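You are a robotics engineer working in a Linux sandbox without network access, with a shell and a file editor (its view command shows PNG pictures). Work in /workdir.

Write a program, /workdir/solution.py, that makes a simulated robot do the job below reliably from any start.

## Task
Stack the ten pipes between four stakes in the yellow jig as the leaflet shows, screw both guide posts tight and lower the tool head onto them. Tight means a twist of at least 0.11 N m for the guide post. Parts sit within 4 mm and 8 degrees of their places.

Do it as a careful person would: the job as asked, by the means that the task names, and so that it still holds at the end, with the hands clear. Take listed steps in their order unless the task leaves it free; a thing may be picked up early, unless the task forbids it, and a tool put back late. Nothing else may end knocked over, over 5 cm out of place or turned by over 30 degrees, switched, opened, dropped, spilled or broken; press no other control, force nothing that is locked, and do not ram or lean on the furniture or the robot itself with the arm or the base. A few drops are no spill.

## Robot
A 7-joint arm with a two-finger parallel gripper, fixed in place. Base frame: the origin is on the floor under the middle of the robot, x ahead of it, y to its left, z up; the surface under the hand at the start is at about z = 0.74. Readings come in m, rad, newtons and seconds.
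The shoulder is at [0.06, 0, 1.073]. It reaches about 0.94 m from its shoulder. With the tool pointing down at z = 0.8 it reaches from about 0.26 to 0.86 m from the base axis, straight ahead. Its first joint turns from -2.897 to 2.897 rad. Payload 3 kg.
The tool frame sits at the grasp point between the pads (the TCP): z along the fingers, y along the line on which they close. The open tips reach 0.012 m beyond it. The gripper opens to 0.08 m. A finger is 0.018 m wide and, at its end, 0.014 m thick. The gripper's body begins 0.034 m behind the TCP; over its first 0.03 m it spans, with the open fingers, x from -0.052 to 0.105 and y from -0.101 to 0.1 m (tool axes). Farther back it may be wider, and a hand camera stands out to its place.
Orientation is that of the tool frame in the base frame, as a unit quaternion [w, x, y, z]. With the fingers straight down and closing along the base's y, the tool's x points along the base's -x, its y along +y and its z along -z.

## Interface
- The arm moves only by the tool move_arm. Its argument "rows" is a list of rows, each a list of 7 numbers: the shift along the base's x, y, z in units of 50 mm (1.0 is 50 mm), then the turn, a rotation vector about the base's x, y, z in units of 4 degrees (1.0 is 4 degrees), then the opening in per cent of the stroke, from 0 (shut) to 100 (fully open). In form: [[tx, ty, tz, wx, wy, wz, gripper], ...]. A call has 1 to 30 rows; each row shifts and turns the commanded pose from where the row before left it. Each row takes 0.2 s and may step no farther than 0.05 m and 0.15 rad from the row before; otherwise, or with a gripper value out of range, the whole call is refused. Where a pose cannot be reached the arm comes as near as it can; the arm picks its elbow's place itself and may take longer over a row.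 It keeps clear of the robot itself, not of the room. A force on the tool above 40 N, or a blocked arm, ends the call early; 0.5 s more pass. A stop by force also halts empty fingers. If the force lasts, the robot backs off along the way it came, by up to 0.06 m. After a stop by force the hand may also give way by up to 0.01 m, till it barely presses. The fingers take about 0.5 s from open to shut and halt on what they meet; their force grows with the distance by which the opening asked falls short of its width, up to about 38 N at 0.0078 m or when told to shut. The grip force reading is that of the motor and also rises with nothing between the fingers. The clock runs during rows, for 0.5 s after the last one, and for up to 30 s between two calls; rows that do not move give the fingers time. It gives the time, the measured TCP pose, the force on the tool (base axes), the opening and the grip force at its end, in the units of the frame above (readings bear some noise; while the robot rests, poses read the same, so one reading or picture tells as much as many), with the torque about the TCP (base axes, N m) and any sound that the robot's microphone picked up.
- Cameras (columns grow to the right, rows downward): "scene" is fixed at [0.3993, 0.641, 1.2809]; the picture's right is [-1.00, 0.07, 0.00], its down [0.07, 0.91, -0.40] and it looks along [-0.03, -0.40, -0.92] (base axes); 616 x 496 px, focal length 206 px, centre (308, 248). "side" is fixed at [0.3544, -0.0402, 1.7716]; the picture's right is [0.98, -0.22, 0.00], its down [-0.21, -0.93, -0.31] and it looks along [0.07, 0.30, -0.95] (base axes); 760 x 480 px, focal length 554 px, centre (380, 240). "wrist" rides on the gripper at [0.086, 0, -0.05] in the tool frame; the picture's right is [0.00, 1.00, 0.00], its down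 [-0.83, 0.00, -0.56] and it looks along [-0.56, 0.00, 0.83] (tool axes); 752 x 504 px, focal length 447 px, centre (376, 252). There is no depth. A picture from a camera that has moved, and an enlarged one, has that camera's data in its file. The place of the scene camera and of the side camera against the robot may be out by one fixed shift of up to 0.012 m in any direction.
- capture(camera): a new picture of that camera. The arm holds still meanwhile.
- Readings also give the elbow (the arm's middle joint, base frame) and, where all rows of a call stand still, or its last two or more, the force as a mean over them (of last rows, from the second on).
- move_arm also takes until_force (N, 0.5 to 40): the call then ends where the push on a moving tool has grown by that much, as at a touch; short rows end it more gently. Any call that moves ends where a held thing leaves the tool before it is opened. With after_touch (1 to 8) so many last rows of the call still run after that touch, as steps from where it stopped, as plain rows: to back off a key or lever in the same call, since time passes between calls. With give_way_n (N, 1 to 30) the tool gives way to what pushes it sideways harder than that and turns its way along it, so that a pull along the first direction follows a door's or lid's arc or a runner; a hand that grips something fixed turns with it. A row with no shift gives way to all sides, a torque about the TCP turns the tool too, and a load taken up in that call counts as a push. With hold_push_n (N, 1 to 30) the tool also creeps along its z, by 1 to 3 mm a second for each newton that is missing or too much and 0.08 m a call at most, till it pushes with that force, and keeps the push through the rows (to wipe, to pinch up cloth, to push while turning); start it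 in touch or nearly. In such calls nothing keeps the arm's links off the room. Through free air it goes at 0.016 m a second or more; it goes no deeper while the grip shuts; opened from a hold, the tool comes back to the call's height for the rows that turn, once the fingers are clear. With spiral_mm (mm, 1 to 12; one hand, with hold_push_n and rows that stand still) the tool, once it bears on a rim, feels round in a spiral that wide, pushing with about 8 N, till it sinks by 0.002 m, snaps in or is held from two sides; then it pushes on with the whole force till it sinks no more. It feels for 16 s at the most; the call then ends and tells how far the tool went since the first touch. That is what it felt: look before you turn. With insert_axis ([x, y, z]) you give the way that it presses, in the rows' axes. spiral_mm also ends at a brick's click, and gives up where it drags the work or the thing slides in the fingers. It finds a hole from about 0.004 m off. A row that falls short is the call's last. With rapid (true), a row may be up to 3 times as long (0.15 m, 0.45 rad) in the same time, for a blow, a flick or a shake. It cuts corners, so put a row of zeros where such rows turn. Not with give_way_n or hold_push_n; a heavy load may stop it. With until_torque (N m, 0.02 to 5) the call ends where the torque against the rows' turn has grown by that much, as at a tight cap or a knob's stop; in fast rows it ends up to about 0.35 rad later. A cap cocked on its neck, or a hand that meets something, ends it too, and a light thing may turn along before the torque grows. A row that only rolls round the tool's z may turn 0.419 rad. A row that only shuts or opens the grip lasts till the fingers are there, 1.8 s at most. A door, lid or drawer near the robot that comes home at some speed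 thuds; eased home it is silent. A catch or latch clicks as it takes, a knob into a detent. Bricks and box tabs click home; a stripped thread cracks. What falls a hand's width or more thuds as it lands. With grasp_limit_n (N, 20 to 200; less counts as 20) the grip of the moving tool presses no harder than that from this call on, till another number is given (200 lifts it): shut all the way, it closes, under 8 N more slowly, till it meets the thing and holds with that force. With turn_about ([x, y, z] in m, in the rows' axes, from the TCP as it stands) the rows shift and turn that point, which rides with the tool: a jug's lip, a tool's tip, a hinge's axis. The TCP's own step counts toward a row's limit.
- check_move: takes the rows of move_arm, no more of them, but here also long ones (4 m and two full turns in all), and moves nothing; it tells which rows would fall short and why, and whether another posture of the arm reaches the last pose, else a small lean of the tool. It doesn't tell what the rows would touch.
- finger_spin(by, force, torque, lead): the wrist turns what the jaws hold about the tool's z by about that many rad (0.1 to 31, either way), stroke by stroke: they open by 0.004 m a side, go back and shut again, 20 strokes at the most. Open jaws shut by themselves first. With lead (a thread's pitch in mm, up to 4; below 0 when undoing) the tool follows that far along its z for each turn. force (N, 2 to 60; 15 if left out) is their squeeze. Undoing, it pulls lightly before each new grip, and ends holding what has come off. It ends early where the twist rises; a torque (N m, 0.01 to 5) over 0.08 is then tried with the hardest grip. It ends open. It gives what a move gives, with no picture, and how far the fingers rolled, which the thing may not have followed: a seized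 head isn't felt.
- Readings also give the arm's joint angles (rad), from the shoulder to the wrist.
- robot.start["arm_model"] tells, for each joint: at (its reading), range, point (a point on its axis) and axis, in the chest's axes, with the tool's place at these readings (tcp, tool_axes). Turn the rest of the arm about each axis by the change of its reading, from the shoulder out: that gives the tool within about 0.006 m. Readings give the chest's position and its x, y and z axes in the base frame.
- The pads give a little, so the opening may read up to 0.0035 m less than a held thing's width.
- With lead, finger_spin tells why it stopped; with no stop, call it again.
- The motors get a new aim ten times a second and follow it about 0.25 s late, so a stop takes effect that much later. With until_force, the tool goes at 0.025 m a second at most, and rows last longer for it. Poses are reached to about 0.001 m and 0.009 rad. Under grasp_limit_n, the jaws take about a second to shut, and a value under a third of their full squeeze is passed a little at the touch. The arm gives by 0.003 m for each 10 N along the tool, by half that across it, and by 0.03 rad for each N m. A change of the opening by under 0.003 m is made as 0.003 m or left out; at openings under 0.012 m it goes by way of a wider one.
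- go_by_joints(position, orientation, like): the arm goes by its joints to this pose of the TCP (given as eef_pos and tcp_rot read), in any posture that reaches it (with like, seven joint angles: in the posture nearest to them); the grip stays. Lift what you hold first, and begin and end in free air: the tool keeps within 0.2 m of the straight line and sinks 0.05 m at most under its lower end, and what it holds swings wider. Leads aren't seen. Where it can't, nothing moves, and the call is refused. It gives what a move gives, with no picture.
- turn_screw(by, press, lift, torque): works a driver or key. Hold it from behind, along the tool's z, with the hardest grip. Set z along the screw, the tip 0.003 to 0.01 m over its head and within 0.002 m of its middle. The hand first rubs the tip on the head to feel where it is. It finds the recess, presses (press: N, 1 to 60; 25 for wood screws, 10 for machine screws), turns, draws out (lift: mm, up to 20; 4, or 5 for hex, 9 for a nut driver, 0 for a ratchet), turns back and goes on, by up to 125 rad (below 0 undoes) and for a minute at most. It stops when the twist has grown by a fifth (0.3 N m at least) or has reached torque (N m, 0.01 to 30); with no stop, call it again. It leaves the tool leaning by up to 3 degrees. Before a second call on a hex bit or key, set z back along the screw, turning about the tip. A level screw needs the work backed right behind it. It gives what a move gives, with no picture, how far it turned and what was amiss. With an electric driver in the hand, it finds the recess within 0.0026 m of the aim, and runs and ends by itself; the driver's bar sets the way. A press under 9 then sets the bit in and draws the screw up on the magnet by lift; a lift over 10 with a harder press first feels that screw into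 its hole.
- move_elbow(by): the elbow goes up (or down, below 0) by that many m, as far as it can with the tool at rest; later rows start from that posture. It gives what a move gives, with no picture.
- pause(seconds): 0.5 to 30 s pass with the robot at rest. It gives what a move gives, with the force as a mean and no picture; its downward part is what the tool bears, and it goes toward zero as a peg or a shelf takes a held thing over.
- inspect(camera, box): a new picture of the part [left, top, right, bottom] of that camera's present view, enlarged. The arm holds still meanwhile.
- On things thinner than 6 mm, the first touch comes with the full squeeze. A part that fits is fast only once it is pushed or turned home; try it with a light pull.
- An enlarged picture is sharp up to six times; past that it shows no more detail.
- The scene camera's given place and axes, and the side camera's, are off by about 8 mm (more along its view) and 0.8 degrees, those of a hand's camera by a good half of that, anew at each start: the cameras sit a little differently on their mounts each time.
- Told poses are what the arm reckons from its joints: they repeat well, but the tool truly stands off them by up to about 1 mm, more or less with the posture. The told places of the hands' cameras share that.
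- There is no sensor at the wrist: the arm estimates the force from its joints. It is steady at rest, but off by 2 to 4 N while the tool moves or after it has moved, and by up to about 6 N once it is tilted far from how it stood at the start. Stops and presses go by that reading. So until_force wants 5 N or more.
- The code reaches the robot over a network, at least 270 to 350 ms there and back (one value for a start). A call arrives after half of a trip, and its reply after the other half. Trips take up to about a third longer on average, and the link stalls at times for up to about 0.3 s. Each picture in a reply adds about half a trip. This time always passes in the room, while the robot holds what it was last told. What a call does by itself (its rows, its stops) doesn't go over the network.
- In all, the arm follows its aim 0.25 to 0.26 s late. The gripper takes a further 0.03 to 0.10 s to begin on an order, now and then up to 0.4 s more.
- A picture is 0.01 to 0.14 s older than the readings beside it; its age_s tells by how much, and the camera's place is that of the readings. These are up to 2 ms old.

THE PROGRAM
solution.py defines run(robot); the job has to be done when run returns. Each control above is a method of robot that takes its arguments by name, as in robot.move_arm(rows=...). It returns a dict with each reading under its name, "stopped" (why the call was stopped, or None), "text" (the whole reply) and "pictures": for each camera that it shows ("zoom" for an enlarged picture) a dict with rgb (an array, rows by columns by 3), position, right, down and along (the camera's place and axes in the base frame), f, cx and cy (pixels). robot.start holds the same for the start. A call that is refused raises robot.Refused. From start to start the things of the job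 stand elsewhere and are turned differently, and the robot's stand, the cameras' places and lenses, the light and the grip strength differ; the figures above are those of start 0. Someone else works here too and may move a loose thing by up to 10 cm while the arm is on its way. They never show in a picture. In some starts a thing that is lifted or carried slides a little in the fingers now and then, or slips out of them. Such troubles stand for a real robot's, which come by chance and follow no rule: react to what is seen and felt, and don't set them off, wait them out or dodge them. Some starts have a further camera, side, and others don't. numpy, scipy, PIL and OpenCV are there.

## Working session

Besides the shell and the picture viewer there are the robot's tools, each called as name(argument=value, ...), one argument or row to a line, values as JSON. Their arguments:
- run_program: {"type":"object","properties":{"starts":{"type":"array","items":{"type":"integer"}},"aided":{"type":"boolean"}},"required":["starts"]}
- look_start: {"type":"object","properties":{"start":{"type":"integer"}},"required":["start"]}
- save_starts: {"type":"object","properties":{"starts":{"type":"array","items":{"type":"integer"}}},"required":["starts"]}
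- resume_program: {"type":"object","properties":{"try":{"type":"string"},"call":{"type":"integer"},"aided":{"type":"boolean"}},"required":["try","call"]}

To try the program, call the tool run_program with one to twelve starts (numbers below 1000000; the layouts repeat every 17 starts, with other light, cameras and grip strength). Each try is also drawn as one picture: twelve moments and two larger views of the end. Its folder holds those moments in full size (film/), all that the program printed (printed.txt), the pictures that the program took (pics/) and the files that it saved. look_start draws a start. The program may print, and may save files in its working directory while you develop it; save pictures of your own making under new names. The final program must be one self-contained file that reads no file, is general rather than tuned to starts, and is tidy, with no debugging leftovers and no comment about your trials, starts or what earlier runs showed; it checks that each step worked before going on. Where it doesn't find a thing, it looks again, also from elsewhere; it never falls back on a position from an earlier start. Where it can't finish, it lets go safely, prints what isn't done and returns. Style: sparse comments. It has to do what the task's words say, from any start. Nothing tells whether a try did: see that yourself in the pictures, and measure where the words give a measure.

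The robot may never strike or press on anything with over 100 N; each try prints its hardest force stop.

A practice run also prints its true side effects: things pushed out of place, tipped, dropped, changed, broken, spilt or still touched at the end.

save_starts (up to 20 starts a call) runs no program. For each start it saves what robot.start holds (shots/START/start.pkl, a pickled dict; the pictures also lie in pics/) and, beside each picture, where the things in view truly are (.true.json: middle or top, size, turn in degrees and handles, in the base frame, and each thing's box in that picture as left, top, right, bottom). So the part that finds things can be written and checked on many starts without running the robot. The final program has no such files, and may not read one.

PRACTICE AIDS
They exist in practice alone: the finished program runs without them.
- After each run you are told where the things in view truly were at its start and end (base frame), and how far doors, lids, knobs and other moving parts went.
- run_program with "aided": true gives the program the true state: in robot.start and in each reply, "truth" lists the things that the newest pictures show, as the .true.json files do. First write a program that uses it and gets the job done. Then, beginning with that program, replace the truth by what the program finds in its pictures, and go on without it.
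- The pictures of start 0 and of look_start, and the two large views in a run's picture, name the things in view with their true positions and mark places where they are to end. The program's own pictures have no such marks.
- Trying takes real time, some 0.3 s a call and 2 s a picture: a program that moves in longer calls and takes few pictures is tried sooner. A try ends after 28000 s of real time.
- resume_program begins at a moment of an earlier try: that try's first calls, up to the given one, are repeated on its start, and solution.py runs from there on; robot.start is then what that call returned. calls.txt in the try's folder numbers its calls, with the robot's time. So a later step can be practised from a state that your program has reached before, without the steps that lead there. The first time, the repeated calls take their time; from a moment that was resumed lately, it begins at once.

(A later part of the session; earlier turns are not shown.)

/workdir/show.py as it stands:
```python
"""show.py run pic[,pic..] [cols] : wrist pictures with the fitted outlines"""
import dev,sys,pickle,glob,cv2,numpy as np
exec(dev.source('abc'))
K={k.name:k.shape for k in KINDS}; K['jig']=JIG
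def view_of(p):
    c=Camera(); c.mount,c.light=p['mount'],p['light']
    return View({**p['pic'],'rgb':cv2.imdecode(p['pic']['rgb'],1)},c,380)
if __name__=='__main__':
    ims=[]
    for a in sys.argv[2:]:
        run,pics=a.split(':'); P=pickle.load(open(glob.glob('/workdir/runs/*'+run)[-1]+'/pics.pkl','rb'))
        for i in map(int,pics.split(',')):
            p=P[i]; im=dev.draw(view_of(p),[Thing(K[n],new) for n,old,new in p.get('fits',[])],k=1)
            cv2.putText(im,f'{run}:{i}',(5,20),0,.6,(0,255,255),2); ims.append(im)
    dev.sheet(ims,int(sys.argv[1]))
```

run_program(
  starts=[9001,9002,9003,9004,9005,9006,9007,9008,9009,9010],
  aided=true,
)

```text
start 9001: the program ran to its end; ended at 1496 s after 509 calls; force stops 0; side effects: none; picture: runs/018_start9001/film.png
truly, at the start (base frame, m): short pipe middle [0.168, 0.52, 0.771], turned 45.0 degrees; short pipe middle [0.539, 0.15, 0.771], turned 45.0 degrees; short pipe middle [0.212, 0.568, 0.771], turned 45.0 degrees; short pipe middle [0.58, 0.199, 0.771], turned 45.0 degrees; short pipe middle [0.254, 0.616, 0.771], turned 45.0 degrees; short pipe middle [0.626, 0.243, 0.771], turned 45.0 degrees; short pipe middle [0.301, 0.659, 0.771], turned 45.0 degrees; short pipe middle [0.669, 0.291, 0.771], turned 45.0 degrees; short pipe middle [0.344, 0.707, 0.771], turned 45.0 degrees; short pipe middle [0.721, 0.329, 0.771], turned 45.0 degrees; blue stake middle [0.101, 0.652, 0.783], turned -45.0 degrees; blue stake middle [0.14, 0.691, 0.783], turned -45.0 degrees; blue stake middle [0.179, 0.73, 0.783], turned -45.0 degrees; blue stake middle [0.218, 0.769, 0.783], turned -45.0 degrees; red tool head middle [0.326, 0.331, 0.783], turned -50.0 degrees; guide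 post middle [0.693, 0.113, 0.854], turned -45.0 degrees
truly, at the end (base frame, m): short pipe middle [0.429, 0.442, 0.791], turned -45.0 degrees; short pipe middle [0.456, 0.414, 0.79], turned -45.0 degrees; short pipe middle [0.401, 0.468, 0.79], turned -45.0 degrees; short pipe middle [0.442, 0.428, 0.818], turned -45.0 degrees; short pipe middle [0.483, 0.386, 0.79], turned -45.0 degrees; short pipe middle [0.415, 0.455, 0.818], turned -45.0 degrees; short pipe middle [0.47, 0.401, 0.818], turned -45.0 degrees; short pipe middle [0.456, 0.413, 0.845], turned -45.0 degrees; short pipe middle [0.429, 0.442, 0.845], turned -45.0 degrees; short pipe middle [0.442, 0.427, 0.872], turned 135.0 degrees; blue stake middle [0.533, 0.401, 0.789], turned -76.0 degrees; blue stake middle [0.415, 0.518, 0.789], turned -87.0 degrees; blue stake middle [0.2, 0.843, 0.746], turned 136.0 degrees; blue stake middle [0.469, 0.337, 0.789], turned -60.0 degrees; red tool head middle [0.326, 0.331, 0.783], turned -50.0 degrees; guide post middle [0.693, 0.113, 0.854], turned -45.0 degrees
['DROP stake 0.33', 'Looking again: forced.', 'DROP stake 0.08', 'Looking again: forced.', 'DROP stake 0.33', 'Looking again: forced.', "Looking again: a stake isn't where it should be.", 'LOST stake at [-337.   40.  168.]', 'Looking again: stopped in row 4: the held thing left the tool; the com', 'Stopping: no stake can be brought to its place.', 'Not done: place 1 x stake, place 1 x tool head, place 2 x guide post, ', '10 pipe 1.4 4 stake 392.0 1 head 217.8 1 post 279.8'] [1.7 0.7 1. ]

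start 9002: the program ran to its end; ended at 2396 s after 776 calls; force stops 0; side effects: none; picture: runs/018_start9002/film.png
truly, at the start (base frame, m): short pipe middle [0.274, 0.485, 0.771], turned 45.0 degrees; short pipe middle [0.645, 0.114, 0.771], turned 45.0 degrees; short pipe middle [0.318, 0.532, 0.771], turned 45.0 degrees; short pipe middle [0.687, 0.163, 0.771], turned 45.0 degrees; short pipe middle [0.36, 0.581, 0.771], turned 45.0 degrees; short pipe middle [0.732, 0.208, 0.771], turned 45.0 degrees; short pipe middle [0.407, 0.624, 0.771], turned 45.0 degrees; short pipe middle [0.775, 0.255, 0.771], turned 45.0 degrees; short pipe middle [0.45, 0.671, 0.771], turned 45.0 degrees; short pipe middle [0.827, 0.294, 0.771], turned 45.0 degrees; blue stake middle [0.207, 0.617, 0.783], turned -45.0 degrees; blue stake middle [0.246, 0.656, 0.783], turned -45.0 degrees; blue stake middle [0.285, 0.695, 0.783], turned -45.0 degrees; blue stake middle [0.324, 0.734, 0.783], turned -45.0 degrees; red tool head middle [0.468, 0.297, 0.783], turned 148.0 degrees; guide post middle [0.799, 0.078, 0.854], turned -45.0 degrees
truly, at the end (base frame, m): short pipe middle [0.561, 0.378, 0.79], turned -45.0 degrees; short pipe middle [0.535, 0.406, 0.791], turned -45.0 degrees; short pipe middle [0.507, 0.433, 0.79], turned -45.0 degrees; short pipe middle [0.576, 0.365, 0.818], turned -45.0 degrees; short pipe middle [0.588, 0.35, 0.79], turned -45.0 degrees; short pipe middle [0.548, 0.392, 0.818], turned -45.0 degrees; short pipe middle [0.52, 0.419, 0.818], turned -45.0 degrees; short pipe middle [0.562, 0.378, 0.845], turned -45.0 degrees; short pipe middle [0.535, 0.406, 0.845], turned -45.0 degrees; short pipe middle [0.548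, 0.392, 0.873], turned 135.0 degrees; blue stake middle [0.575, 0.302, 0.789], turned 122.0 degrees; blue stake middle [0.638, 0.366, 0.789], turned -60.0 degrees; blue stake middle [0.601, 0.665, 0.746], turned -118.0 degrees; blue stake middle [0.521, 0.483, 0.789], turned -75.0 degrees; red tool head middle [0.468, 0.297, 0.783], turned 148.0 degrees; guide post middle [0.799, 0.078, 0.854], turned -45.0 degrees
['DROP stake 0.50', 'Looking again: forced.', 'DROP stake 0.77', 'Looking again: forced.', "Looking again: the stake isn't between the fingers.", "Looking again: something is in the hand's way.", 'DROP stake 0.64', 'Looking again: forced.', 'Stopping: no stake can be brought to its place.', 'Not done: place 1 x stake, place 1 x tool head, place 2 x guide post, ', '10 pipe 1.9 4 stake 203.2 1 head 200.5 1 post 279.8'] [2.1 1.7 2.1]

start 9003: the program ran to its end; ended at 1342 s after 420 calls; force stops 0; side effects: none; picture: runs/018_start9003/film.png
truly, at the start (base frame, m): short pipe middle [0.133, 0.556, 0.771], turned 45.0 degrees; short pipe middle [0.504, 0.185, 0.771], turned 45.0 degrees; short pipe middle [0.176, 0.603, 0.771], turned 45.0 degrees; short pipe middle [0.545, 0.234, 0.771], turned 45.0 degrees; short pipe middle [0.218, 0.652, 0.771], turned 45.0 degrees; short pipe middle [0.591, 0.279, 0.771], turned 45.0 degrees; short pipe middle [0.266, 0.694, 0.771], turned 45.0 degrees; short pipe middle [0.634, 0.326, 0.771], turned 45.0 degrees; short pipe middle [0.309, 0.742, 0.771], turned 45.0 degrees; short pipe middle [0.686, 0.365, 0.771], turned 45.0 degrees; blue stake middle [0.066, 0.688, 0.783], turned -45.0 degrees; blue stake middle [0.104, 0.727, 0.783], turned -45.0 degrees; blue stake middle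 [0.143, 0.765, 0.783], turned -45.0 degrees; blue stake middle [0.182, 0.804, 0.783], turned -45.0 degrees; red tool head middle [0.31, 0.332, 0.783], turned -43.0 degrees; guide post middle [0.658, 0.148, 0.854], turned -45.0 degrees
truly, at the end (base frame, m): short pipe middle [0.42, 0.449, 0.79], turned -45.0 degrees; short pipe middle [0.393, 0.476, 0.791], turned -45.0 degrees; short pipe middle [0.448, 0.422, 0.791], turned -45.0 degrees; short pipe middle [0.434, 0.436, 0.818], turned -45.0 degrees; short pipe middle [0.365, 0.504, 0.79], turned -45.0 degrees; short pipe middle [0.407, 0.463, 0.818], turned -45.0 degrees; short pipe middle [0.38, 0.491, 0.818], turned -45.0 degrees; short pipe middle [0.42, 0.449, 0.845], turned -45.0 degrees; short pipe middle [0.393, 0.477, 0.845], turned -45.0 degrees; short pipe middle [0.406, 0.463, 0.873], turned 135.0 degrees; blue stake middle [0.243, 0.55, 0.746], turned 173.0 degrees; blue stake middle [0.497, 0.436, 0.789], turned -45.0 degrees; blue stake middle [0.38, 0.553, 0.789], turned -30.0 degrees; blue stake middle [0.434, 0.373, 0.789], turned -59.0 degrees; red tool head middle [0.31, 0.332, 0.783], turned -43.0 degrees; guide post middle [0.658, 0.148, 0.854], turned -45.0 degrees
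["Looking again: a stake isn't where it should be.", 'DROP stake 0.42', 'Looking again: forced.', 'LOST stake at [-94.  46. 164.]', 'Looking again: stopped in row 26: the held thing left the tool; the co', 'DROP stake 0.16', 'Looking again: forced.', 'Stopping: no stake can be brought to its place.', 'Not done: place 1 x stake, place 1 x tool head, place 2 x guide post, ', '10 pipe 1.1 4 stake 104.4 1 head 226.1 1 post 279.8'] [1.7 0.9 1.6]

start 9004: the program ran to its end; ended at 1429 s after 454 calls; force stops 0; side effects: none; picture: runs/018_start9004/film.png
truly, at the start (base frame, m): short pipe middle [0.204, 0.556, 0.771], turned 45.0 degrees; short pipe middle [0.574, 0.185, 0.771], turned 45.0 degrees; short pipe middle [0.247, 0.603, 0.771], turned 45.0 degrees; short pipe middle [0.616, 0.234, 0.771], turned 45.0 degrees; short pipe middle [0.289, 0.652, 0.771], turned 45.0 degrees; short pipe middle [0.662, 0.279, 0.771], turned 45.0 degrees; short pipe middle [0.337, 0.694, 0.771], turned 45.0 degrees; short pipe middle [0.705, 0.326, 0.771], turned 45.0 degrees; short pipe middle [0.379, 0.742, 0.771], turned 45.0 degrees; short pipe middle [0.757, 0.365, 0.771], turned 45.0 degrees; blue stake middle [0.136, 0.688, 0.783], turned -45.0 degrees; blue stake middle [0.175, 0.727, 0.783], turned -45.0 degrees; blue stake middle [0.214, 0.765, 0.783], turned -45.0 degrees; blue stake middle [0.253, 0.804, 0.783], turned -45.0 degrees; red tool head middle [0.38, 0.361, 0.783], turned -44.0 degrees; guide post middle [0.728, 0.148, 0.854], turned -45.0 degrees
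truly, at the end (base frame, m): short pipe middle [0.464, 0.477, 0.79], turned -45.0 degrees; short pipe middle [0.436, 0.505, 0.79], turned -45.0 degrees; short pipe middle [0.505, 0.436, 0.818], turned -45.0 degrees; short pipe middle [0.477, 0.463, 0.818], turned -45.0 degrees; short pipe middle [0.519, 0.423, 0.79], turned -45.0 degrees; short pipe middle [0.45, 0.491, 0.818], turned -45.0 degrees; short pipe middle [0.491, 0.45, 0.791], turned -45.0 degrees; short pipe middle [0.491, 0.45, 0.845], turned -45.0 degrees; short pipe middle [0.464, 0.477, 0.845], turned -45.0 degrees; short pipe middle [0.477, 0.463, 0.872], turned 135.0 degrees; blue stake middle [0.568, 0.437, 0.789], turned -49.0 degrees; blue stake middle [0.45, 0.554, 0.789], turned -56.0 degrees; blue stake middle [0.261, 0.722, 0.746], turned 135.0 degrees; blue stake middle [0.504, 0.373, 0.789], turned -30.0 degrees; red tool head middle [0.38, 0.361, 0.783], turned -44.0 degrees; guide post middle [0.728, 0.148, 0.854], turned -45.0 degrees
['DROP stake 0.02', 'Looking again: forced.', 'DROP stake 0.03', 'Looking again: forced.', 'DROP stake 0.54', 'Looking again: forced.', "Looking again: something is in the hand's way.", 'DROP stake 0.40', 'Looking again: forced.', 'Stopping: no stake can be brought to its place.', 'Not done: place 1 x stake, place 1 x tool head, place 2 x guide post, ', '10 pipe 1.7 4 stake 257.1 1 head 210.7 1 post 279.8'] [1.6 1.4 1.8]

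start 9005: the program ran to its end; ended at 1319 s after 391 calls; force stops 0; side effects: none; picture: runs/018_start9005/film.png
truly, at the start (base frame, m): short pipe middle [0.31, 0.52, 0.771], turned 45.0 degrees; short pipe middle [0.68, 0.15, 0.771], turned 45.0 degrees; short pipe middle [0.353, 0.568, 0.771], turned 45.0 degrees; short pipe middle [0.722, 0.199, 0.771], turned 45.0 degrees; short pipe middle [0.395, 0.616, 0.771], turned 45.0 degrees; short pipe middle [0.768, 0.243, 0.771], turned 45.0 degrees; short pipe middle [0.443, 0.659, 0.771], turned 45.0 degrees; short pipe middle [0.811, 0.291, 0.771], turned 45.0 degrees; short pipe middle [0.486, 0.707, 0.771], turned 45.0 degrees; short pipe middle [0.863, 0.329, 0.771], turned 45.0 degrees; blue stake middle [0.242, 0.652, 0.783], turned -45.0 degrees; blue stake middle [0.281, 0.691, 0.783], turned -45.0 degrees; blue stake middle [0.32, 0.73, 0.783], turned -45.0 degrees; blue stake middle [0.359, 0.769, 0.783], turned -45.0 degrees; red tool head middle [0.515, 0.333, 0.783], turned 176.0 degrees; guide post middle [0.834, 0.113, 0.854], turned -45.0 degrees
truly, at the end (base frame, m): short pipe middle [0.57, 0.441, 0.79], turned -45.0 degrees; short pipe middle [0.597, 0.414, 0.791], turned -45.0 degrees; short pipe middle [0.611, 0.4, 0.818], turned -45.0 degrees; short pipe middle [0.542, 0.468, 0.79], turned -45.0 degrees; short pipe middle [0.556, 0.455, 0.818], turned -45.0 degrees; short pipe middle [0.584, 0.428, 0.818], turned -45.0 degrees; short pipe middle [0.625, 0.387, 0.79], turned -45.0 degrees; short pipe middle [0.597, 0.414, 0.845], turned -45.0 degrees; short pipe middle [0.583, 0.427, 0.872], turned -45.0 degrees; short pipe middle [0.569, 0.441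, 0.845], turned 135.0 degrees; blue stake middle [0.476, 0.569, 0.746], turned 167.0 degrees; blue stake middle [0.674, 0.401, 0.789], turned -60.0 degrees; blue stake middle [0.381, 0.737, 0.746], turned -48.0 degrees; blue stake middle [0.556, 0.518, 0.789], turned -30.0 degrees; red tool head middle [0.467, 0.325, 0.783], turned 135.0 degrees; guide post middle [0.834, 0.113, 0.854], turned -45.0 degrees
['DROP stake 0.50', 'Looking again: forced.', 'DROP stake 0.39', 'Looking again: forced.', "Looking again: something is in the hand's way.", "Looking again: something is in the hand's way.", 'Stopping: no stake can be brought to its place.', 'Not done: place 2 x stake, place 1 x tool head, place 2 x guide post, ', '10 pipe 1.1 4 stake 283.5 1 head 220.5 1 post 279.8'] [1.6 0.9 1. ]

start 9006: the program ran to its end; ended at 1268 s after 366 calls; force stops 0; side effects: none; picture: runs/018_start9006/film.png
truly, at the start (base frame, m): short pipe middle [0.204, 0.556, 0.771], turned 45.0 degrees; short pipe middle [0.574, 0.185, 0.771], turned 45.0 degrees; short pipe middle [0.247, 0.603, 0.771], turned 45.0 degrees; short pipe middle [0.616, 0.234, 0.771], turned 45.0 degrees; short pipe middle [0.289, 0.652, 0.771], turned 45.0 degrees; short pipe middle [0.662, 0.279, 0.771], turned 45.0 degrees; short pipe middle [0.337, 0.694, 0.771], turned 45.0 degrees; short pipe middle [0.705, 0.326, 0.771], turned 45.0 degrees; short pipe middle [0.379, 0.742, 0.771], turned 45.0 degrees; short pipe middle [0.757, 0.365, 0.771], turned 45.0 degrees; blue stake middle [0.136, 0.688, 0.783], turned -45.0 degrees; blue stake middle [0.175, 0.727, 0.783], turned -45.0 degrees; blue stake middle [0.214, 0.765, 0.783], turned -45.0 degrees; blue stake middle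 [0.253, 0.804, 0.783], turned -45.0 degrees; red tool head middle [0.384, 0.321, 0.783], turned -47.0 degrees; guide post middle [0.728, 0.148, 0.854], turned -45.0 degrees
truly, at the end (base frame, m): short pipe middle [0.491, 0.449, 0.79], turned -45.0 degrees; short pipe middle [0.464, 0.477, 0.79], turned -45.0 degrees; short pipe middle [0.436, 0.504, 0.79], turned -45.0 degrees; short pipe middle [0.504, 0.435, 0.818], turned -45.0 degrees; short pipe middle [0.519, 0.422, 0.79], turned -45.0 degrees; short pipe middle [0.478, 0.463, 0.818], turned -45.0 degrees; short pipe middle [0.45, 0.491, 0.818], turned -45.0 degrees; short pipe middle [0.491, 0.449, 0.845], turned -45.0 degrees; short pipe middle [0.464, 0.477, 0.845], turned -45.0 degrees; short pipe middle [0.477, 0.463, 0.873], turned 135.0 degrees; blue stake middle [0.34, 0.584, 0.746], turned -19.0 degrees; blue stake middle [0.568, 0.436, 0.789], turned -45.0 degrees; blue stake middle [0.45, 0.684, 0.746], turned 100.0 degrees; blue stake middle [0.451, 0.554, 0.789], turned -30.0 degrees; red tool head middle [0.384, 0.321, 0.783], turned -47.0 degrees; guide post middle [0.728, 0.148, 0.854], turned -45.0 degrees
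['DROP stake 0.54', 'Looking again: forced.', 'DROP stake 0.78', 'Looking again: forced.', 'Stopping: no stake can be brought to its place.', 'Not done: place 2 x stake, place 1 x tool head, place 2 x guide post, ', '10 pipe 1.1 4 stake 137.7 1 head 231.0 1 post 279.8'] [1.7 1.  0.9]

start 9007: the program ran to its end; ended at 1182 s after 394 calls; force stops 0; side effects: none; picture: runs/018_start9007/film.png
truly, at the start (base frame, m): short pipe middle [0.274, 0.485, 0.771], turned 45.0 degrees; short pipe middle [0.645, 0.114, 0.771], turned 45.0 degrees; short pipe middle [0.318, 0.532, 0.771], turned 45.0 degrees; short pipe middle [0.687, 0.163, 0.771], turned 45.0 degrees; short pipe middle [0.36, 0.581, 0.771], turned 45.0 degrees; short pipe middle [0.732, 0.208, 0.771], turned 45.0 degrees; short pipe middle [0.407, 0.624, 0.771], turned 45.0 degrees; short pipe middle [0.775, 0.255, 0.771], turned 45.0 degrees; short pipe middle [0.45, 0.671, 0.771], turned 45.0 degrees; short pipe middle [0.827, 0.294, 0.771], turned 45.0 degrees; blue stake middle [0.207, 0.617, 0.783], turned -45.0 degrees; blue stake middle [0.246, 0.656, 0.783], turned -45.0 degrees; blue stake middle [0.285, 0.695, 0.783], turned -45.0 degrees; blue stake middle [0.324, 0.734, 0.783], turned -45.0 degrees; red tool head middle [0.46, 0.273, 0.783], turned -51.0 degrees; guide post middle [0.799, 0.078, 0.854], turned -45.0 degrees
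truly, at the end (base frame, m): short pipe middle [0.588, 0.35, 0.79], turned -45.0 degrees; short pipe middle [0.561, 0.377, 0.79], turned -45.0 degrees; short pipe middle [0.534, 0.406, 0.79], turned -45.0 degrees; short pipe middle [0.506, 0.433, 0.791], turned -45.0 degrees; short pipe middle [0.576, 0.365, 0.818], turned -45.0 degrees; short pipe middle [0.547, 0.391, 0.818], turned -45.0 degrees; short pipe middle [0.521, 0.42, 0.818], turned -45.0 degrees; short pipe middle [0.561, 0.378, 0.845], turned -45.0 degrees; short pipe middle [0.534, 0.405, 0.845], turned -45.0 degrees; short pipe middle [0.547, 0.391, 0.872], turned 135.0 degrees; blue stake middle [0.639, 0.365, 0.789], turned 122.0 degrees; blue stake middle [0.521, 0.483, 0.789], turned -70.0 degrees; blue stake middle [0.575, 0.302, 0.789], turned -62.0 degrees; blue stake middle [0.144, 0.694, 0.746], turned 134.0 degrees; red tool head middle [0.46, 0.273, 0.783], turned -51.0 degrees; guide post middle [0.799, 0.078, 0.854], turned -45.0 degrees
['DROP stake 0.71', 'Looking again: forced.', 'DROP stake 0.18', 'Looking again: forced.', 'DROP stake 0.06', 'Looking again: forced.', 'DROP stake 0.31', 'Looking again: forced.', 'Stopping: no stake can be brought to its place.', 'Not done: place 1 x stake, place 1 x tool head, place 2 x guide post, ', '10 pipe 2.1 4 stake 418.9 1 head 216.1 1 post 279.8'] [1.7 1.  1.2]

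start 9008: the program ran to its end; ended at 1276 s after 442 calls; force stops 0; side effects: none; picture: runs/018_start9008/film.png
truly, at the start (base frame, m): short pipe middle [0.168, 0.52, 0.771], turned 45.0 degrees; short pipe middle [0.539, 0.15, 0.771], turned 45.0 degrees; short pipe middle [0.212, 0.568, 0.771], turned 45.0 degrees; short pipe middle [0.58, 0.199, 0.771], turned 45.0 degrees; short pipe middle [0.254, 0.616, 0.771], turned 45.0 degrees; short pipe middle [0.626, 0.243, 0.771], turned 45.0 degrees; short pipe middle [0.301, 0.659, 0.771], turned 45.0 degrees; short pipe middle [0.669, 0.291, 0.771], turned 45.0 degrees; short pipe middle [0.344, 0.707, 0.771], turned 45.0 degrees; short pipe middle [0.721, 0.33, 0.771], turned 45.0 degrees; blue stake middle [0.101, 0.652, 0.783], turned -45.0 degrees; blue stake middle [0.14, 0.691, 0.783], turned -45.0 degrees; blue stake middle [0.179, 0.73, 0.783], turned -45.0 degrees; blue stake middle [0.217, 0.769, 0.783], turned -45.0 degrees; red tool head middle [0.354, 0.284, 0.783], turned -48.0 degrees; guide post middle [0.693, 0.113, 0.854], turned -45.0 degrees
truly, at the end (base frame, m): short pipe middle [0.482, 0.386, 0.79], turned -45.0 degrees; short pipe middle [0.456, 0.415, 0.79], turned -45.0 degrees; short pipe middle [0.429, 0.442, 0.791], turned -45.0 degrees; short pipe middle [0.401, 0.469, 0.79], turned -45.0 degrees; short pipe middle [0.469, 0.4, 0.818], turned -45.0 degrees; short pipe middle [0.442, 0.427, 0.818], turned -45.0 degrees; short pipe middle [0.415, 0.456, 0.818], turned -45.0 degrees; short pipe middle [0.456, 0.414, 0.845], turned -45.0 degrees; short pipe middle [0.429, 0.442, 0.845], turned -45.0 degrees; short pipe middle [0.442, 0.428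, 0.873], turned 135.0 degrees; blue stake middle [0.532, 0.401, 0.789], turned -44.0 degrees; blue stake middle [0.054, 0.687, 0.746], turned -127.0 degrees; blue stake middle [0.415, 0.519, 0.789], turned -30.0 degrees; blue stake middle [0.469, 0.337, 0.789], turned 85.0 degrees; red tool head middle [0.354, 0.284, 0.783], turned -48.0 degrees; guide post middle [0.693, 0.113, 0.854], turned -45.0 degrees
['DROP stake 0.35', 'Looking again: forced.', 'DROP stake 0.29', 'Looking again: forced.', "Looking again: a stake isn't where it should be.", 'DROP stake 0.52', 'Looking again: forced.', 'LOST stake at [ 476. -155.  138.]', 'Looking again: stopped in row 5: the held thing left the tool; the com', "Looking again: a stake isn't where it should be.", 'Stopping: no stake can be brought to its place.', 'Not done: place 1 x stake, place 1 x tool head, place 2 x guide post, ', '10 pipe 1.4 4 stake 380.0 1 head 230.3 1 post 279.8'] [2.3 1.6 1.3]

start 9009: the program ran to its end; ended at 1309 s after 428 calls; force stops 0; side effects: none; picture: runs/018_start9009/film.png
truly, at the start (base frame, m): short pipe middle [0.204, 0.485, 0.771], turned 45.0 degrees; short pipe middle [0.574, 0.114, 0.771], turned 45.0 degrees; short pipe middle [0.247, 0.532, 0.771], turned 45.0 degrees; short pipe middle [0.616, 0.163, 0.771], turned 45.0 degrees; short pipe middle [0.289, 0.581, 0.771], turned 45.0 degrees; short pipe middle [0.662, 0.208, 0.771], turned 45.0 degrees; short pipe middle [0.337, 0.624, 0.771], turned 45.0 degrees; short pipe middle [0.705, 0.255, 0.771], turned 45.0 degrees; short pipe middle [0.379, 0.671, 0.771], turned 45.0 degrees; short pipe middle [0.757, 0.294, 0.771], turned 45.0 degrees; blue stake middle [0.136, 0.617, 0.783],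 turned -45.0 degrees; blue stake middle [0.175, 0.656, 0.783], turned -45.0 degrees; blue stake middle [0.214, 0.695, 0.783], turned -45.0 degrees; blue stake middle [0.253, 0.734, 0.783], turned -45.0 degrees; red tool head middle [0.404, 0.312, 0.783], turned 144.0 degrees; guide post middle [0.728, 0.078, 0.854], turned -45.0 degrees
truly, at the end (base frame, m): short pipe middle [0.491, 0.379, 0.79], turned -45.0 degrees; short pipe middle [0.464, 0.407, 0.791], turned -45.0 degrees; short pipe middle [0.437, 0.434, 0.79], turned -45.0 degrees; short pipe middle [0.505, 0.365, 0.818], turned -45.0 degrees; short pipe middle [0.519, 0.352, 0.79], turned -45.0 degrees; short pipe middle [0.478, 0.392, 0.818], turned -45.0 degrees; short pipe middle [0.451, 0.42, 0.818], turned -45.0 degrees; short pipe middle [0.492, 0.379, 0.845], turned -45.0 degrees; short pipe middle [0.464, 0.406, 0.845], turned -45.0 degrees; short pipe middle [0.477, 0.392, 0.872], turned 135.0 degrees; blue stake middle [0.451, 0.483, 0.789], turned -69.0 degrees; blue stake middle [0.568, 0.365, 0.789], turned -55.0 degrees; blue stake middle [-0.004, 0.709, 0.746], turned 148.0 degrees; blue stake middle [0.504, 0.302, 0.789], turned -6.0 degrees; red tool head middle [0.404, 0.312, 0.783], turned 144.0 degrees; guide post middle [0.728, 0.078, 0.854], turned -45.0 degrees
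['DROP stake 0.61', 'Looking again: forced.', 'DROP stake 0.11', 'Looking again: forced.', 'DROP stake 0.32', 'Looking again: forced.', "Looking again: the stake isn't between the fingers.", 'Stopping: no stake can be brought to its place.', 'Not done: place 1 x stake, place 1 x tool head, place 2 x guide post, ', '10 pipe 1.4 4 stake 488.0 1 head 191.0 1 post 279.8'] [2.  0.8 1.6]

start 9010: the program ran to its end; ended at 2356 s after 661 calls; force stops 4, the hardest at 40 N; side effects: none; picture: runs/018_start9010/film.png
truly, at the start (base frame, m): short pipe middle [0.204, 0.414, 0.771], turned 45.0 degrees; short pipe middle [0.574, 0.044, 0.771], turned 45.0 degrees; short pipe middle [0.247, 0.462, 0.771], turned 45.0 degrees; short pipe middle [0.616, 0.093, 0.771], turned 45.0 degrees; short pipe middle [0.289, 0.51, 0.771], turned 45.0 degrees; short pipe middle [0.662, 0.137, 0.771], turned 45.0 degrees; short pipe middle [0.337, 0.553, 0.771], turned 45.0 degrees; short pipe middle [0.705, 0.185, 0.771], turned 45.0 degrees; short pipe middle [0.379, 0.601, 0.771], turned 45.0 degrees; short pipe middle [0.757, 0.223, 0.771], turned 45.0 degrees; blue stake middle [0.136, 0.546, 0.783], turned -45.0 degrees; blue stake middle [0.175, 0.585, 0.783], turned -45.0 degrees; blue stake middle [0.214, 0.624, 0.783], turned -45.0 degrees; blue stake middle [0.253, 0.663, 0.783], turned -45.0 degrees; red tool head middle [0.371, 0.219, 0.783], turned -44.0 degrees; guide post middle [0.728, 0.007, 0.854], turned -45.0 degrees
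truly, at the end (base frame, m): short pipe middle [0.492, 0.309, 0.79], turned -45.0 degrees; short pipe middle [0.464, 0.336, 0.791], turned -45.0 degrees; short pipe middle [0.518, 0.28, 0.79], turned -45.0 degrees; short pipe middle [0.505, 0.294, 0.818], turned -45.0 degrees; short pipe middle [0.45, 0.349, 0.818], turned -45.0 degrees; short pipe middle [0.477, 0.321, 0.818], turned -45.0 degrees; short pipe middle [0.436, 0.362, 0.79], turned -45.0 degrees; short pipe middle [0.491, 0.308, 0.845], turned -45.0 degrees; short pipe middle [0.463, 0.335, 0.845], turned -45.0 degrees; short pipe middle [0.477, 0.321, 0.873], turned 135.0 degrees; blue stake middle [0.213, 0.764, 0.746], turned -45.0 degrees; blue stake middle [0.568, 0.295, 0.789], turned -60.0 degrees; blue stake middle [0.042, 0.594, 0.746], turned -45.0 degrees; blue stake middle [0.451, 0.412, 0.789], turned -75.0 degrees; red tool head middle [0.371, 0.219, 0.783], turned -44.0 degrees; guide post middle [0.748, -0.007, 0.852], turned -45.0 degrees
['DROP stake 0.23', 'Looking again: forced.', 'DROP stake 0.58', 'Looking again: forced.', 'Looking again: stopped in row 1: the arm was blocked; the commanded po', "Looking again: the stake isn't between the fingers.", 'Stopping: no stake can be brought to its place.', 'Not done: place 2 x stake, place 1 x tool head, place 2 x guide post, ', '10 pipe 1.7 4 stake 426.4 1 head 215.5 1 post 303.0'] [2.  1.4 1.4]
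```

```bash
cd /workdir && for r in runs/018*; do echo "== $r"; grep -E "DROP|PRINT|search stake|^ *[0-9.]+ END blue" $r/log.txt | awk '!(/search stake 0/ && c++>1)' | grep -v "forced\|Not done" | awk '!/END/ || /tilt|90|89|88/' | cut -c1-140 | head -24; done
```

```text
== runs/018_start9001
  61.2 search stake 4 of 4 views 10 pic 10 t 3.3 [0.58, 0.58, 0.54, 0.59]
 111.6 DROP stake 0.33 [-363.  -56.  171.] tilt 0 yaw 8 span 0.564
 139.6 search stake 0 of 1 views 3 pic 14 t 0.8 
 154.3 search stake 0 of 1 views 6 pic 17 t 1.0 
 190.8 search stake 1 of 1 views 6 pic 23 t 1.5 [0.56] [-362.  -56.   37.] [0.0, 0.0, 1.0]
 245.0 DROP stake 0.08 [-401.  -27.  100.] tilt 0 yaw 6 span 0.609
 272.2 search stake 1 of 1 views 3 pic 30 t 0.6 [0.41] [-399.  -29.   44.] [0.0, 0.0, 1.0]
 324.2 DROP stake 0.33 [-338.   40.  186.] tilt 0 yaw 14 span 0.632
 366.7 search stake 1 of 1 views 6 pic 40 t 2.0 [0.42] [-334.   36.   41.] [0.0, -0.0, 1.0]
 379.8 PRINT Looking again: a stake isn't where it should be.
 399.8 search stake 1 of 1 views 3 pic 44 t 1.1 [0.59] [-338.   39.   37.] [-0.0, 0.0, 1.0]
 418.6 PRINT Looking again: stopped in row 4: the held thing left the tool; the commanded pose is now the measured one.
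 503.0 search stake 1 of 1 views 6 pic 57 t 1.0 [0.42] [-291.   26.   12.] [0.97, -0.21, -0.11]
1440.4 search stake 1 of 1 views 3 pic 118 t 0.5 [0.71] [-464.  121.    6.] [0.01, 1.0, 0.07]
1470.2 search stake 1 of 1 views 3 pic 121 t 0.5 [0.71] [-465.  121.    5.] [0.01, 1.0, 0.07]
1470.2 PRINT Stopping: no stake can be brought to its place.
1495.2 END blue stake [-381.8   77.6  -43. ] 136.0 90
== runs/018_start9002
  63.7 search stake 4 of 4 views 10 pic 10 t 3.2 [0.58, 0.6, 0.47, 0.62]
 101.1 DROP stake 0.50 [-230.   10.  171.] tilt 0 yaw 25 span 0.567
 126.9 search stake 1 of 1 views 3 pic 14 t 1.1 [0.35] [-216.   27.   14.] [0.97, 0.24, 0.03]
 183.0 DROP stake 0.77 [-117.   50.  171.] tilt 0 yaw 41 span 0.588
 209.6 search stake 1 of 1 views 3 pic 21 t 0.9 [0.64] [-173.   59.    5.] [0.3, 0.95, 0.0]
 473.6 PRINT Looking again: the stake isn't between the fingers.
 494.0 search stake 1 of 1 views 3 pic 41 t 1.0 [0.66] [-255.   29.   10.] [-0.99, 0.11, -0.04]
 539.0 PRINT Looking again: something is in the hand's way.
 562.6 search stake 1 of 1 views 3 pic 45 t 0.5 [0.69] [-173.   64.    6.] [0.38, 0.93, 0.01]
 686.0 DROP stake 0.64 [-116.   -1.  172.] tilt 19 yaw 147 span 0.538
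 717.4 search stake 0 of 1 views 3 pic 54 t 3.0 [-0.0, -0.0, 0.15, 0.18, 0.19, -0.0, -0.0, 0.26, -0.03, -0.0]
 734.2 search stake 0 of 1 views 6 pic 57 t 5.9 [-0.0, -0.01, -0.0, -0.0, -0.0, -0.0, -0.0, -0.0, -0.0, -0.0]
2117.9 search stake 1 of 1 views 6 pic 212 t 3.2 [0.21, 0.21, -0.0, 0.34, 0.08, 0.31, 0.0, 0.17, 0.26, 0.17] [-176.  195.   51.] [0.97, 0.24
2363.3 search stake 1 of 1 views 6 pic 245 t 3.3 [0.26, 0.21, 0.37, 0.1, 0.31, 0.0, -0.0, 0.11, -0.0, 0.29] [-179.  196.   49.] [0.92, 0.36,
2363.3 PRINT Stopping: no stake can be brought to its place.
2394.7 END blue stake [-72.1 185.1 -43. ] -118.0 90
== runs/018_start9003
  64.9 search stake 4 of 4 views 10 pic 10 t 3.3 [0.65, 0.62, 0.44, 0.5]
  94.8 PRINT Looking again: a stake isn't where it should be.
 116.1 search stake 1 of 1 views 3 pic 14 t 0.7 [0.49] [-399.  -85.   43.] [0.0, -0.0, 1.0]
 137.5 DROP stake 0.42 [-296.  -20.  171.] tilt 0 yaw 11 span 0.586
 164.7 search stake 0 of 1 views 3 pic 18 t 0.5 
 179.2 search stake 0 of 1 views 6 pic 21 t 1.2 
 215.6 search stake 1 of 1 views 6 pic 27 t 1.3 [0.65] [-296.  -17.   51.] [-0.02, -0.99, -0.13]
 280.6 PRINT Looking again: stopped in row 26: the held thing left the tool; the commanded pose is now the measured one.
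 301.1 search stake 1 of 1 views 3 pic 34 t 0.4 [0.62] [-178.  -54.    4.] [-0.61, 0.8, 0.01]
 359.8 DROP stake 0.16 [-402.   80.  185.] tilt 12 yaw 9 span 0.686
 445.5 search stake 1 of 1 views 6 pic 50 t 1.6 [0.66] [-399.   81.   42.] [-0.0, -0.0, 1.0]
1264.9 search stake 1 of 1 views 3 pic 96 t 0.6 [0.67] [-177.  -55.    4.] [-0.61, 0.79, 0.02]
1305.7 search stake 1 of 1 views 3 pic 99 t 0.5 [0.67] [-177.  -55.    5.] [-0.61, 0.79, 0.01]
1305.7 PRINT Stopping: no stake can be brought to its place.
1340.6 END blue stake [-94.7  -9.2 -43. ] 173.0 90
== runs/018_start9004
  67.5 search stake 4 of 4 views 10 pic 10 t 3.4 [0.55, 0.61, 0.45, 0.63]
 102.2 DROP stake 0.02 [-400.  -84.  100.] tilt 0 yaw 6 span 0.604
 131.1 search stake 0 of 1 views 3 pic 14 t 0.7 
 145.7 search stake 0 of 1 views 6 pic 17 t 1.2 
 184.2 search stake 1 of 1 views 6 pic 23 t 1.5 [0.53] [-400.  -83.   42.] [0.0, -0.0, 1.0]
 233.4 DROP stake 0.03 [-400.  -28.  100.] tilt 0 yaw 9 span 0.648
 260.9 search stake 1 of 1 views 3 pic 30 t 1.6 [0.29, 0.28, 0.43] [-398.  -28.   45.] [0.0, -0.0, 1.0]
 317.8 DROP stake 0.54 [-153.   39.  171.] tilt 6 yaw 44 span 0.585
 345.7 search stake 1 of 1 views 3 pic 37 t 1.0 [0.37] [-246.   27.   13.] [0.98, 0.19, -0.02]
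 519.5 PRINT Looking again: something is in the hand's way.
 543.2 search stake 1 of 1 views 3 pic 49 t 0.8 [0.64] [-248.   29.   10.] [-0.99, -0.09, -0.11]
1013.5 DROP stake 0.40 [-390.  -88.  201.] tilt 41 yaw 76 span 0.528
1039.2 search stake 1 of 1 views 3 pic 78 t 0.5 [0.59] [-335.   29.    5.] [-0.08, -0.99, -0.09]
1361.4 search stake 1 of 1 views 3 pic 96 t 0.5 [0.71] [-335.   30.    5.] [-0.01, -1.0, 0.01]
1397.6 search stake 1 of 1 views 3 pic 99 t 0.5 [0.68] [-335.   30.    5.] [-0.0, -1.0, 0.01]
1397.6 PRINT Stopping: no stake can be brought to its place.
1427.9 END blue stake [-253.1  -14.3  -43. ] 135.0 90
== runs/018_start9005
  57.6 search stake 4 of 4 views 10 pic 10 t 3.4 [0.61, 0.6, 0.59, 0.54]
 146.1 DROP stake 0.50 [-229.    9.  171.] tilt 0 yaw 26 span 0.613
 172.2 search stake 1 of 1 views 3 pic 19 t 0.8 [0.58] [-176.   23.    6.] [0.54, -0.84, -0.0]
 232.3 DROP stake 0.39 [-365.   39.  171.] tilt 6 yaw 36 span 0.666
 258.1 search stake 1 of 1 views 3 pic 26 t 0.8 [0.44] [-362.   74.    7.] [0.08, 1.0, 0.02]
1122.7 search stake 2 of 2 views 6 pic 75 t 0.9 [0.71, 0.67] [-363.   76.    5.] [0.06, 1.0, 0.01] [-176.   25.    6.] [0.54, -0.84, 0.0]
1151.4 PRINT Looking again: something is in the hand's way.
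1172.7 search stake 1 of 1 views 3 pic 79 t 0.6 [0.68] [-176.   25.    5.] [0.54, -0.84, 0.0]
1227.8 search stake 2 of 2 views 6 pic 85 t 1.1 [0.7, 0.67] [-363.   76.    5.] [-0.06, -1.0, -0.01] [-176.   25.    6.] [0.54, -0.84, 0.02]
1261.5 PRINT Looking again: something is in the hand's way.
1282.6 search stake 1 of 1 views 3 pic 89 t 0.5 [0.68] [-176.   25.    5.] [0.54, -0.84, 0.0]
1282.6 PRINT Stopping: no stake can be brought to its place.
1318.2 END blue stake [-92.6 -20.7 -43. ] 167.0 90
1318.2 END blue stake [-278.6   30.9  -43. ] -48.0 90
== runs/018_start9006
  61.9 search stake 4 of 4 views 10 pic 10 t 3.7 [0.59, 0.56, 0.52, 0.42]
  99.6 DROP stake 0.54 [-187.   22.  171.] tilt 0 yaw 26 span 0.596
 126.0 search stake 1 of 1 views 3 pic 14 t 0.7 [0.57] [-183.  -11.    4.] [-0.42, 0.91, 0.02]
 185.2 DROP stake 0.78 [-116.   50.  171.] tilt 6 yaw 48 span 0.589
 209.2 search stake 1 of 1 views 3 pic 21 t 0.8 [0.66] [-176.  136.    4.] [0.58, 0.82, 0.02]
1173.5 search stake 2 of 2 views 6 pic 75 t 1.2 [0.63, 0.69] [-176.  135.    5.] [0.58, 0.81, 0.02] [-183.  -12.    5.] [0.44, -0.9, -0.0]
1228.0 search stake 2 of 2 views 6 pic 81 t 1.2 [0.69, 0.63] [-176.  136.    4.] [0.58, 0.82, 0.01] [-183.  -12.    5.] [0.44, -0.9, -0.01]
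1228.0 PRINT Stopping: no stake can be brought to its place.
1266.8 END blue stake [-99.7  33.9 -43. ] -19.0 90
1266.8 END blue stake [-92.6  92.4 -43. ] 100.0 90
== runs/018_start9007
  65.7 search stake 4 of 4 views 10 pic 10 t 3.2 [0.57, 0.63, 0.43, 0.59]
 102.2 DROP stake 0.71 [-16.  50. 171.] tilt 0 yaw 37 span 0.589
 125.9 search stake 1 of 1 views 3 pic 14 t 1.0 [0.66] [-9. 47. 47.] [0.97, 0.26, -0.01]
 186.8 DROP stake 0.18 [-401.  -29.  159.] tilt 0 yaw 16 span 0.595
 212.0 search stake 0 of 1 views 3 pic 21 t 3.3 [0.26, 0.28, 0.28, 0.24, 0.27, 0.24, 0.27, 0.28, 0.25, 0.23]
 228.8 search stake 0 of 1 views 6 pic 24 t 6.5 [0.26, 0.28, 0.28, 0.24, 0.27, 0.11, 0.27, 0.28, 0.25, 0.23]
 250.7 search stake 1 of 1 views 6 pic 27 t 2.1 [0.41] [-392.  -35.   52.] [0.29, -0.23, 0.93]
 300.1 DROP stake 0.06 [-402.   26.   99.] tilt 0 yaw 18 span 0.643
 377.6 search stake 1 of 1 views 6 pic 43 t 1.8 [0.62] [-400.   26.   42.] [0.0, -0.0, 1.0]
 427.6 DROP stake 0.31 [-389.   79.  171.] tilt 6 yaw 34 span 0.668
 453.4 search stake 1 of 1 views 3 pic 50 t 1.1 [0.46] [-366.   26.    8.] [0.08, -1.0, 0.04]
1110.8 search stake 1 of 1 views 3 pic 88 t 0.6 [0.7] [-498.  -74.    4.] [-0.01, -1.0, -0.01]
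1149.3 search stake 1 of 1 views 3 pic 91 t 0.6 [0.7] [-498.  -74.    4.] [0.01, 1.0, -0.0]
1149.3 PRINT Stopping: no stake can be brought to its place.
1180.8 END blue stake [-415.7  -27.6  -43. ] 134.0 90
== runs/018_start9008
  62.7 search stake 4 of 4 views 10 pic 10 t 3.6 [0.59, 0.61, 0.57, 0.49]
 113.3 DROP stake 0.35 [-344.  -47.  171.] tilt 0 yaw 10 span 0.564
 140.7 search stake 0 of 1 views 3 pic 14 t 0.8 
 155.5 search stake 0 of 1 views 6 pic 17 t 1.2 
 191.0 search stake 1 of 1 views 6 pic 23 t 1.6 [0.58] [-341.  -46.   36.] [-0.0, -0.0, 1.0]
 349.8 DROP stake 0.29 [-398.  -31.  171.] tilt 1 yaw 7 span 0.610
 390.1 search stake 1 of 1 views 6 pic 42 t 2.6 [0.17, 0.42] [-391.   23.   50.] [-0.0, -0.0, 1.0]
 403.9 PRINT Looking again: a stake isn't where it should be.
 422.3 search stake 2 of 2 views 3 pic 46 t 1.1 [0.56, 0.62] [-459.  -96.    3.] [-0.99, -0.13, 0.0] [-401.   78.   42.] [-0.0, -0.0, 1.0]
 476.4 DROP stake 0.52 [-129.   63.  186.] tilt 6 yaw 39 span 0.556
 501.7 search stake 1 of 1 views 3 pic 53 t 0.5 [0.53] [-133.  107.    8.] [0.26, -0.95, 0.19]
 632.0 PRINT Looking again: stopped in row 5: the held thing left the tool; the commanded pose is now the measured one.
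 655.9 search stake 1 of 1 views 3 pic 62 t 5.0 [0.36, 0.14, 0.15, 0.1, 0.16, 0.12, 0.13, 0.02, 0.1, 0.01] [ 449. -161.    7.] [-1.0, 0.06, 
 678.7 PRINT Looking again: a stake isn't where it should be.
 703.7 search stake 1 of 1 views 3 pic 66 t 0.9 [0.69] [ 453. -156.    5.] [-1.0, 0.02, -0.03]
1222.3 search stake 1 of 1 views 3 pic 102 t 0.5 [0.69] [-457.  -97.    3.] [-0.99, -0.13, 0.02]
1250.3 search stake 1 of 1 views 3 pic 105 t 0.5 [0.7] [-457.  -97.    3.] [-0.99, -0.13, 0.02]
1250.3 PRINT Stopping: no stake can be brought to its place.
1274.7 END blue stake [-374.7  -46.   -43. ] -127.0 90
== runs/018_start9009
  60.7 search stake 4 of 4 views 10 pic 10 t 3.9 [0.54, 0.54, 0.46, 0.57]
  98.7 DROP stake 0.61 [-116.   43.  171.] tilt 0 yaw 27 span 0.537
 123.9 search stake 1 of 1 views 3 pic 14 t 0.9 [0.5] [-117.   43.   48.] [-0.0, -0.0, 1.0]
 196.7 DROP stake 0.11 [-400.   26.  137.] tilt 0 yaw 13 span 0.623
 223.4 search stake 1 of 1 views 3 pic 21 t 1.8 [0.25, 0.22, 0.31, 0.39] [-359.    6.   10.] [0.96, 0.29, 0.04]
 273.6 DROP stake 0.32 [-341.   87.  186.] tilt 0 yaw 44 span 0.650
 304.4 search stake 0 of 1 views 3 pic 28 t 0.9 
 319.3 search stake 0 of 1 views 6 pic 31 t 1.5 
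 355.5 search stake 1 of 1 views 6 pic 37 t 0.7 [0.52] [-341.   87.   37.] [-0.0, -0.0, 1.0]
1112.2 search stake 1 of 1 views 3 pic 83 t 0.5 [0.67] [-501.   40.    5.] [0.0, 1.0, 0.01]
1211.3 PRINT Looking again: the stake isn't between the fingers.
1235.1 search stake 1 of 1 views 3 pic 92 t 0.6 [0.64] [-564. -118.    6.] [-0.23, 0.97, 0.02]
1276.8 search stake 1 of 1 views 3 pic 95 t 0.5 [0.67] [-564. -118.    5.] [-0.23, 0.97, 0.01]
1276.8 PRINT Stopping: no stake can be brought to its place.
1307.6 END blue stake [-480.8  -71.4  -43. ] 148.0 90
== runs/018_start9010
  61.2 search stake 4 of 4 views 10 pic 10 t 3.8 [0.54, 0.55, 0.53, 0.42]
  99.1 DROP stake 0.23 [-391.  -76.  172.] tilt 0 yaw 9 span 0.467
 126.9 search stake 0 of 1 views 3 pic 14 t 1.0 
 142.0 search stake 0 of 1 views 6 pic 17 t 6.2 [0.16, 0.14, 0.17, 0.07, 0.17, 0.14, 0.2, 0.15, 0.17, 0.14]
 190.0 search stake 1 of 1 views 6 pic 23 t 1.1 [0.62] [-348.  -48.    8.] [-0.79, -0.61, -0.07]
 253.9 DROP stake 0.58 [-239.   58.  171.] tilt 0 yaw 29 span 0.520
 348.3 search stake 1 of 1 views 6 pic 39 t 1.8 [0.38] [-287.   28.    9.] [0.99, 0.06, -0.16]
 512.6 search stake 1 of 1 views 6 pic 53 t 1.9 [0.43] [-288.   28.    9.] [-0.99, -0.06, 0.16]
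 803.3 PRINT Looking again: stopped in row 1: the arm was blocked; the commanded pose is now the measured one.
1200.8 PRINT Looking again: the stake isn't between the fingers.
1221.2 search stake 1 of 1 views 3 pic 95 t 0.6 [0.66] [-498.  -67.    5.] [-0.0, 1.0, 0.01]
1934.0 search stake 2 of 2 views 6 pic 133 t 1.1 [0.68, 0.63] [-500.  124.    5.] [0.0, -1.0, 0.0] [-500. -155.    5.] [-0.0, 1.0, -0.01]
2065.7 search stake 2 of 2 views 6 pic 144 t 1.2 [0.67, 0.63] [-500.  124.    5.] [-0.0, -1.0, -0.01] [-500. -117.    5.] [0.01, 1.0, -0.0]
2316.4 PRINT Stopping: no stake can be brought to its place.
2354.9 END blue stake [-416.4   81.1  -43. ] -45.0 90
2354.9 END blue stake [-417.1  -70.   -43. ] -45.0 90
```

```bash
cd /workdir && awk '$1>700 && $1<830' runs/018_start9010/log.txt | cut -c1-230 | head -50; grep -n "force on the tool\|blocked\|rose above" runs/018_start9010/log.txt | cut -c1-200
```

```text
 706.7    align pipe 1 pic 64 0.46 moved [-0.3  0.8  0. ] turn 0.1 err [-1.6  1.1 -1.5]
 711.9    move_arm {'until_force': 7.5} z 0.7745 F [-2.1, -0.7, 2.3] Tz 0.05 w 0.046  
 711.9    feel short 0.6
 713.6    grip 0.0331 35.2 [1.24, 0.55, -0.08, 2.23, -0.04, 0.25, -1.15]
 721.4    mouth 1.00 moved [-0.3 -0.8  0.6]
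 721.4    inhand pipe pic 65 1.00 n 1 w 0.0331 moved [-0.3 -0.8  0.6] turn 0.0 err [-1.3  0.8 -1.2]
 724.6    move_arm {'until_force': 7.5} z 0.7596 F [0.4, -1.9, 4.7] Tz 0.17 w 0.0331  
 724.6    feel short 3.3
 746.0    align pipe 2 pic 68 0.64 moved [ 0.6 -0.6 -0.4] turn 0.3 err [ 0.1 -0.6 -1.5]
 746.0    align pipe 3 pic 68 0.65 moved [-0.5 -0.5 -1.3] turn 0.2 err [-1.6 -0.4 -1.2]
 746.0    align pipe 2 pic 68 0.60 moved [ 0.  -0.4 -0.3] turn 0.2 err [-1.1 -0.5 -1.5]
 746.0    align pipe 2 pic 68 0.40 moved [ 0.1  0.4 -0.6] turn 0.5 err [-1.5 -0.5 -1.1]
 746.0    align pipe 2 pic 68 0.43 moved [-0.2 -0.7  0.5] turn 0.3 err [-1.9 -0.6 -0.5]
 746.0    align stake 3 pic 68 0.68 moved [ 0.  -0.1 -0.2] turn 0.1 err [-1.2 -0.3 -1.6]
 746.0    align stake 2 pic 68 0.54 moved [-0.1 -0.7 -0. ] turn 0.2 err [-1.3 -0.4 -1.9]
 746.0 PLAN stake 1 0 t 4.4 none
 746.0 PLAN stake 1 0 t 3.9 none
 746.0 PLAN stake 1 0 t 5.0 none
 746.0 PLAN stake 1 38 t 8.6 none
 746.0 PLAN stake 1 0 t 4.1 none
 746.0 PLAN stake 1 38 t 7.2 none
 746.0 PLAN pipe 14 0 t 0.4 [-259.   62.   34.] tilt 7 yaw 72 span 0.515 -> [ 480. -119.   22.] tilt 0 yaw 53 span 0.600 g [-4.5  0.  -4. ]
 781.6    align pipe 1 pic 69 0.45 moved [-0.4  1.1  0. ] turn 0.2 err [-1.5  0.6 -1.4]
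 786.9    move_arm {'until_force': 7.5} z 0.7733 F [0.2, -0.2, 1.0] Tz 0.05 w 0.0453  
 786.9    feel short 0.8
 788.6    grip 0.0331 34.9 [1.31, 0.67, -0.19, 2.01, 0.22, 0.37, -1.39]
 803.3    move_arm {} z 0.7840 F [-0.9, -0.7, -1.7] Tz -0.08 w 0.0331 stopped in row 1: the arm was blocked ['the forearm leant on something, up to 37 N', 'hardest press of base, trunk or arm so far: 32 N', 'stops so far: 1']
 803.3 PRINT Looking again: stopped in row 1: the arm was blocked; the commanded pose is now the measured one.
 816.6    mouth 1.00 moved [-0.2  0.1  1.2]
 816.6    inhand pipe pic 70 1.00 n 1 w 0.0331 moved [-0.2  0.1  1.2] turn 0.0 err [-1.4  0.9 -1.3]
 819.9    move_arm {'until_force': 7.5} z 0.7733 F [-0.8, -1.8, -0.6] Tz 0.07 w 0.0331 stopped in row 1: TOUCH ['hardest press of base, trunk or arm so far: 32 N', 'stops so far: 1']
 819.9    feel short 6.2
 824.2    move_arm {'until_force': 15} z 0.8231 F [-0.2, -1.2, -0.2] Tz -0.11 w 0.0412  ['hardest press of base, trunk or arm so far: 32 N', 'stops so far: 1']
239: 803.3    move_arm {} z 0.7840 F [-0.9, -0.7, -1.7] Tz -0.08 w 0.0331 stopped in row 1: the arm was blocked ['the forearm leant on something, up to 37 N', 'hardest press of base, trunk or arm so f
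240: 803.3 PRINT Looking again: stopped in row 1: the arm was blocked; the commanded pose is now the measured one.
321:1136.6    move_arm {'until_force': 7.5} z 0.7549 F [0.3, -1.0, 4.6] Tz 0.01 w 0.011 stopped in row 1: the force on the tool passed its limit at 40 N (the readings are from after the stop) ['hardes
323:1137.5    move_arm {} z 0.7549 F [-0.1, 0.0, 1.5] Tz -0.13 w 0.0239 stopped in row 1: the force on the tool passed its limit at 40 N (the readings are from after the stop) ['hardest press of base,
612:2211.1    move_arm {'until_force': 7.5} z 0.7551 F [0.0, -0.4, 1.0] Tz 0.06 w 0.011 stopped in row 1: the force on the tool passed its limit at 40 N (the readings are from after the stop) ['hardes
625:2294.2    move_arm {'until_force': 7.5} z 0.7552 F [-0.4, -2.0, -0.6] Tz 0.0 w 0.011 stopped in row 1: the force on the tool passed its limit at 40 N (the readings are from after the stop) ['harde
```

```bash
cd /workdir && python show.py 3 start9001:12,13,14,23 start9003:99 start9002:245
```

```text
(no output)
```

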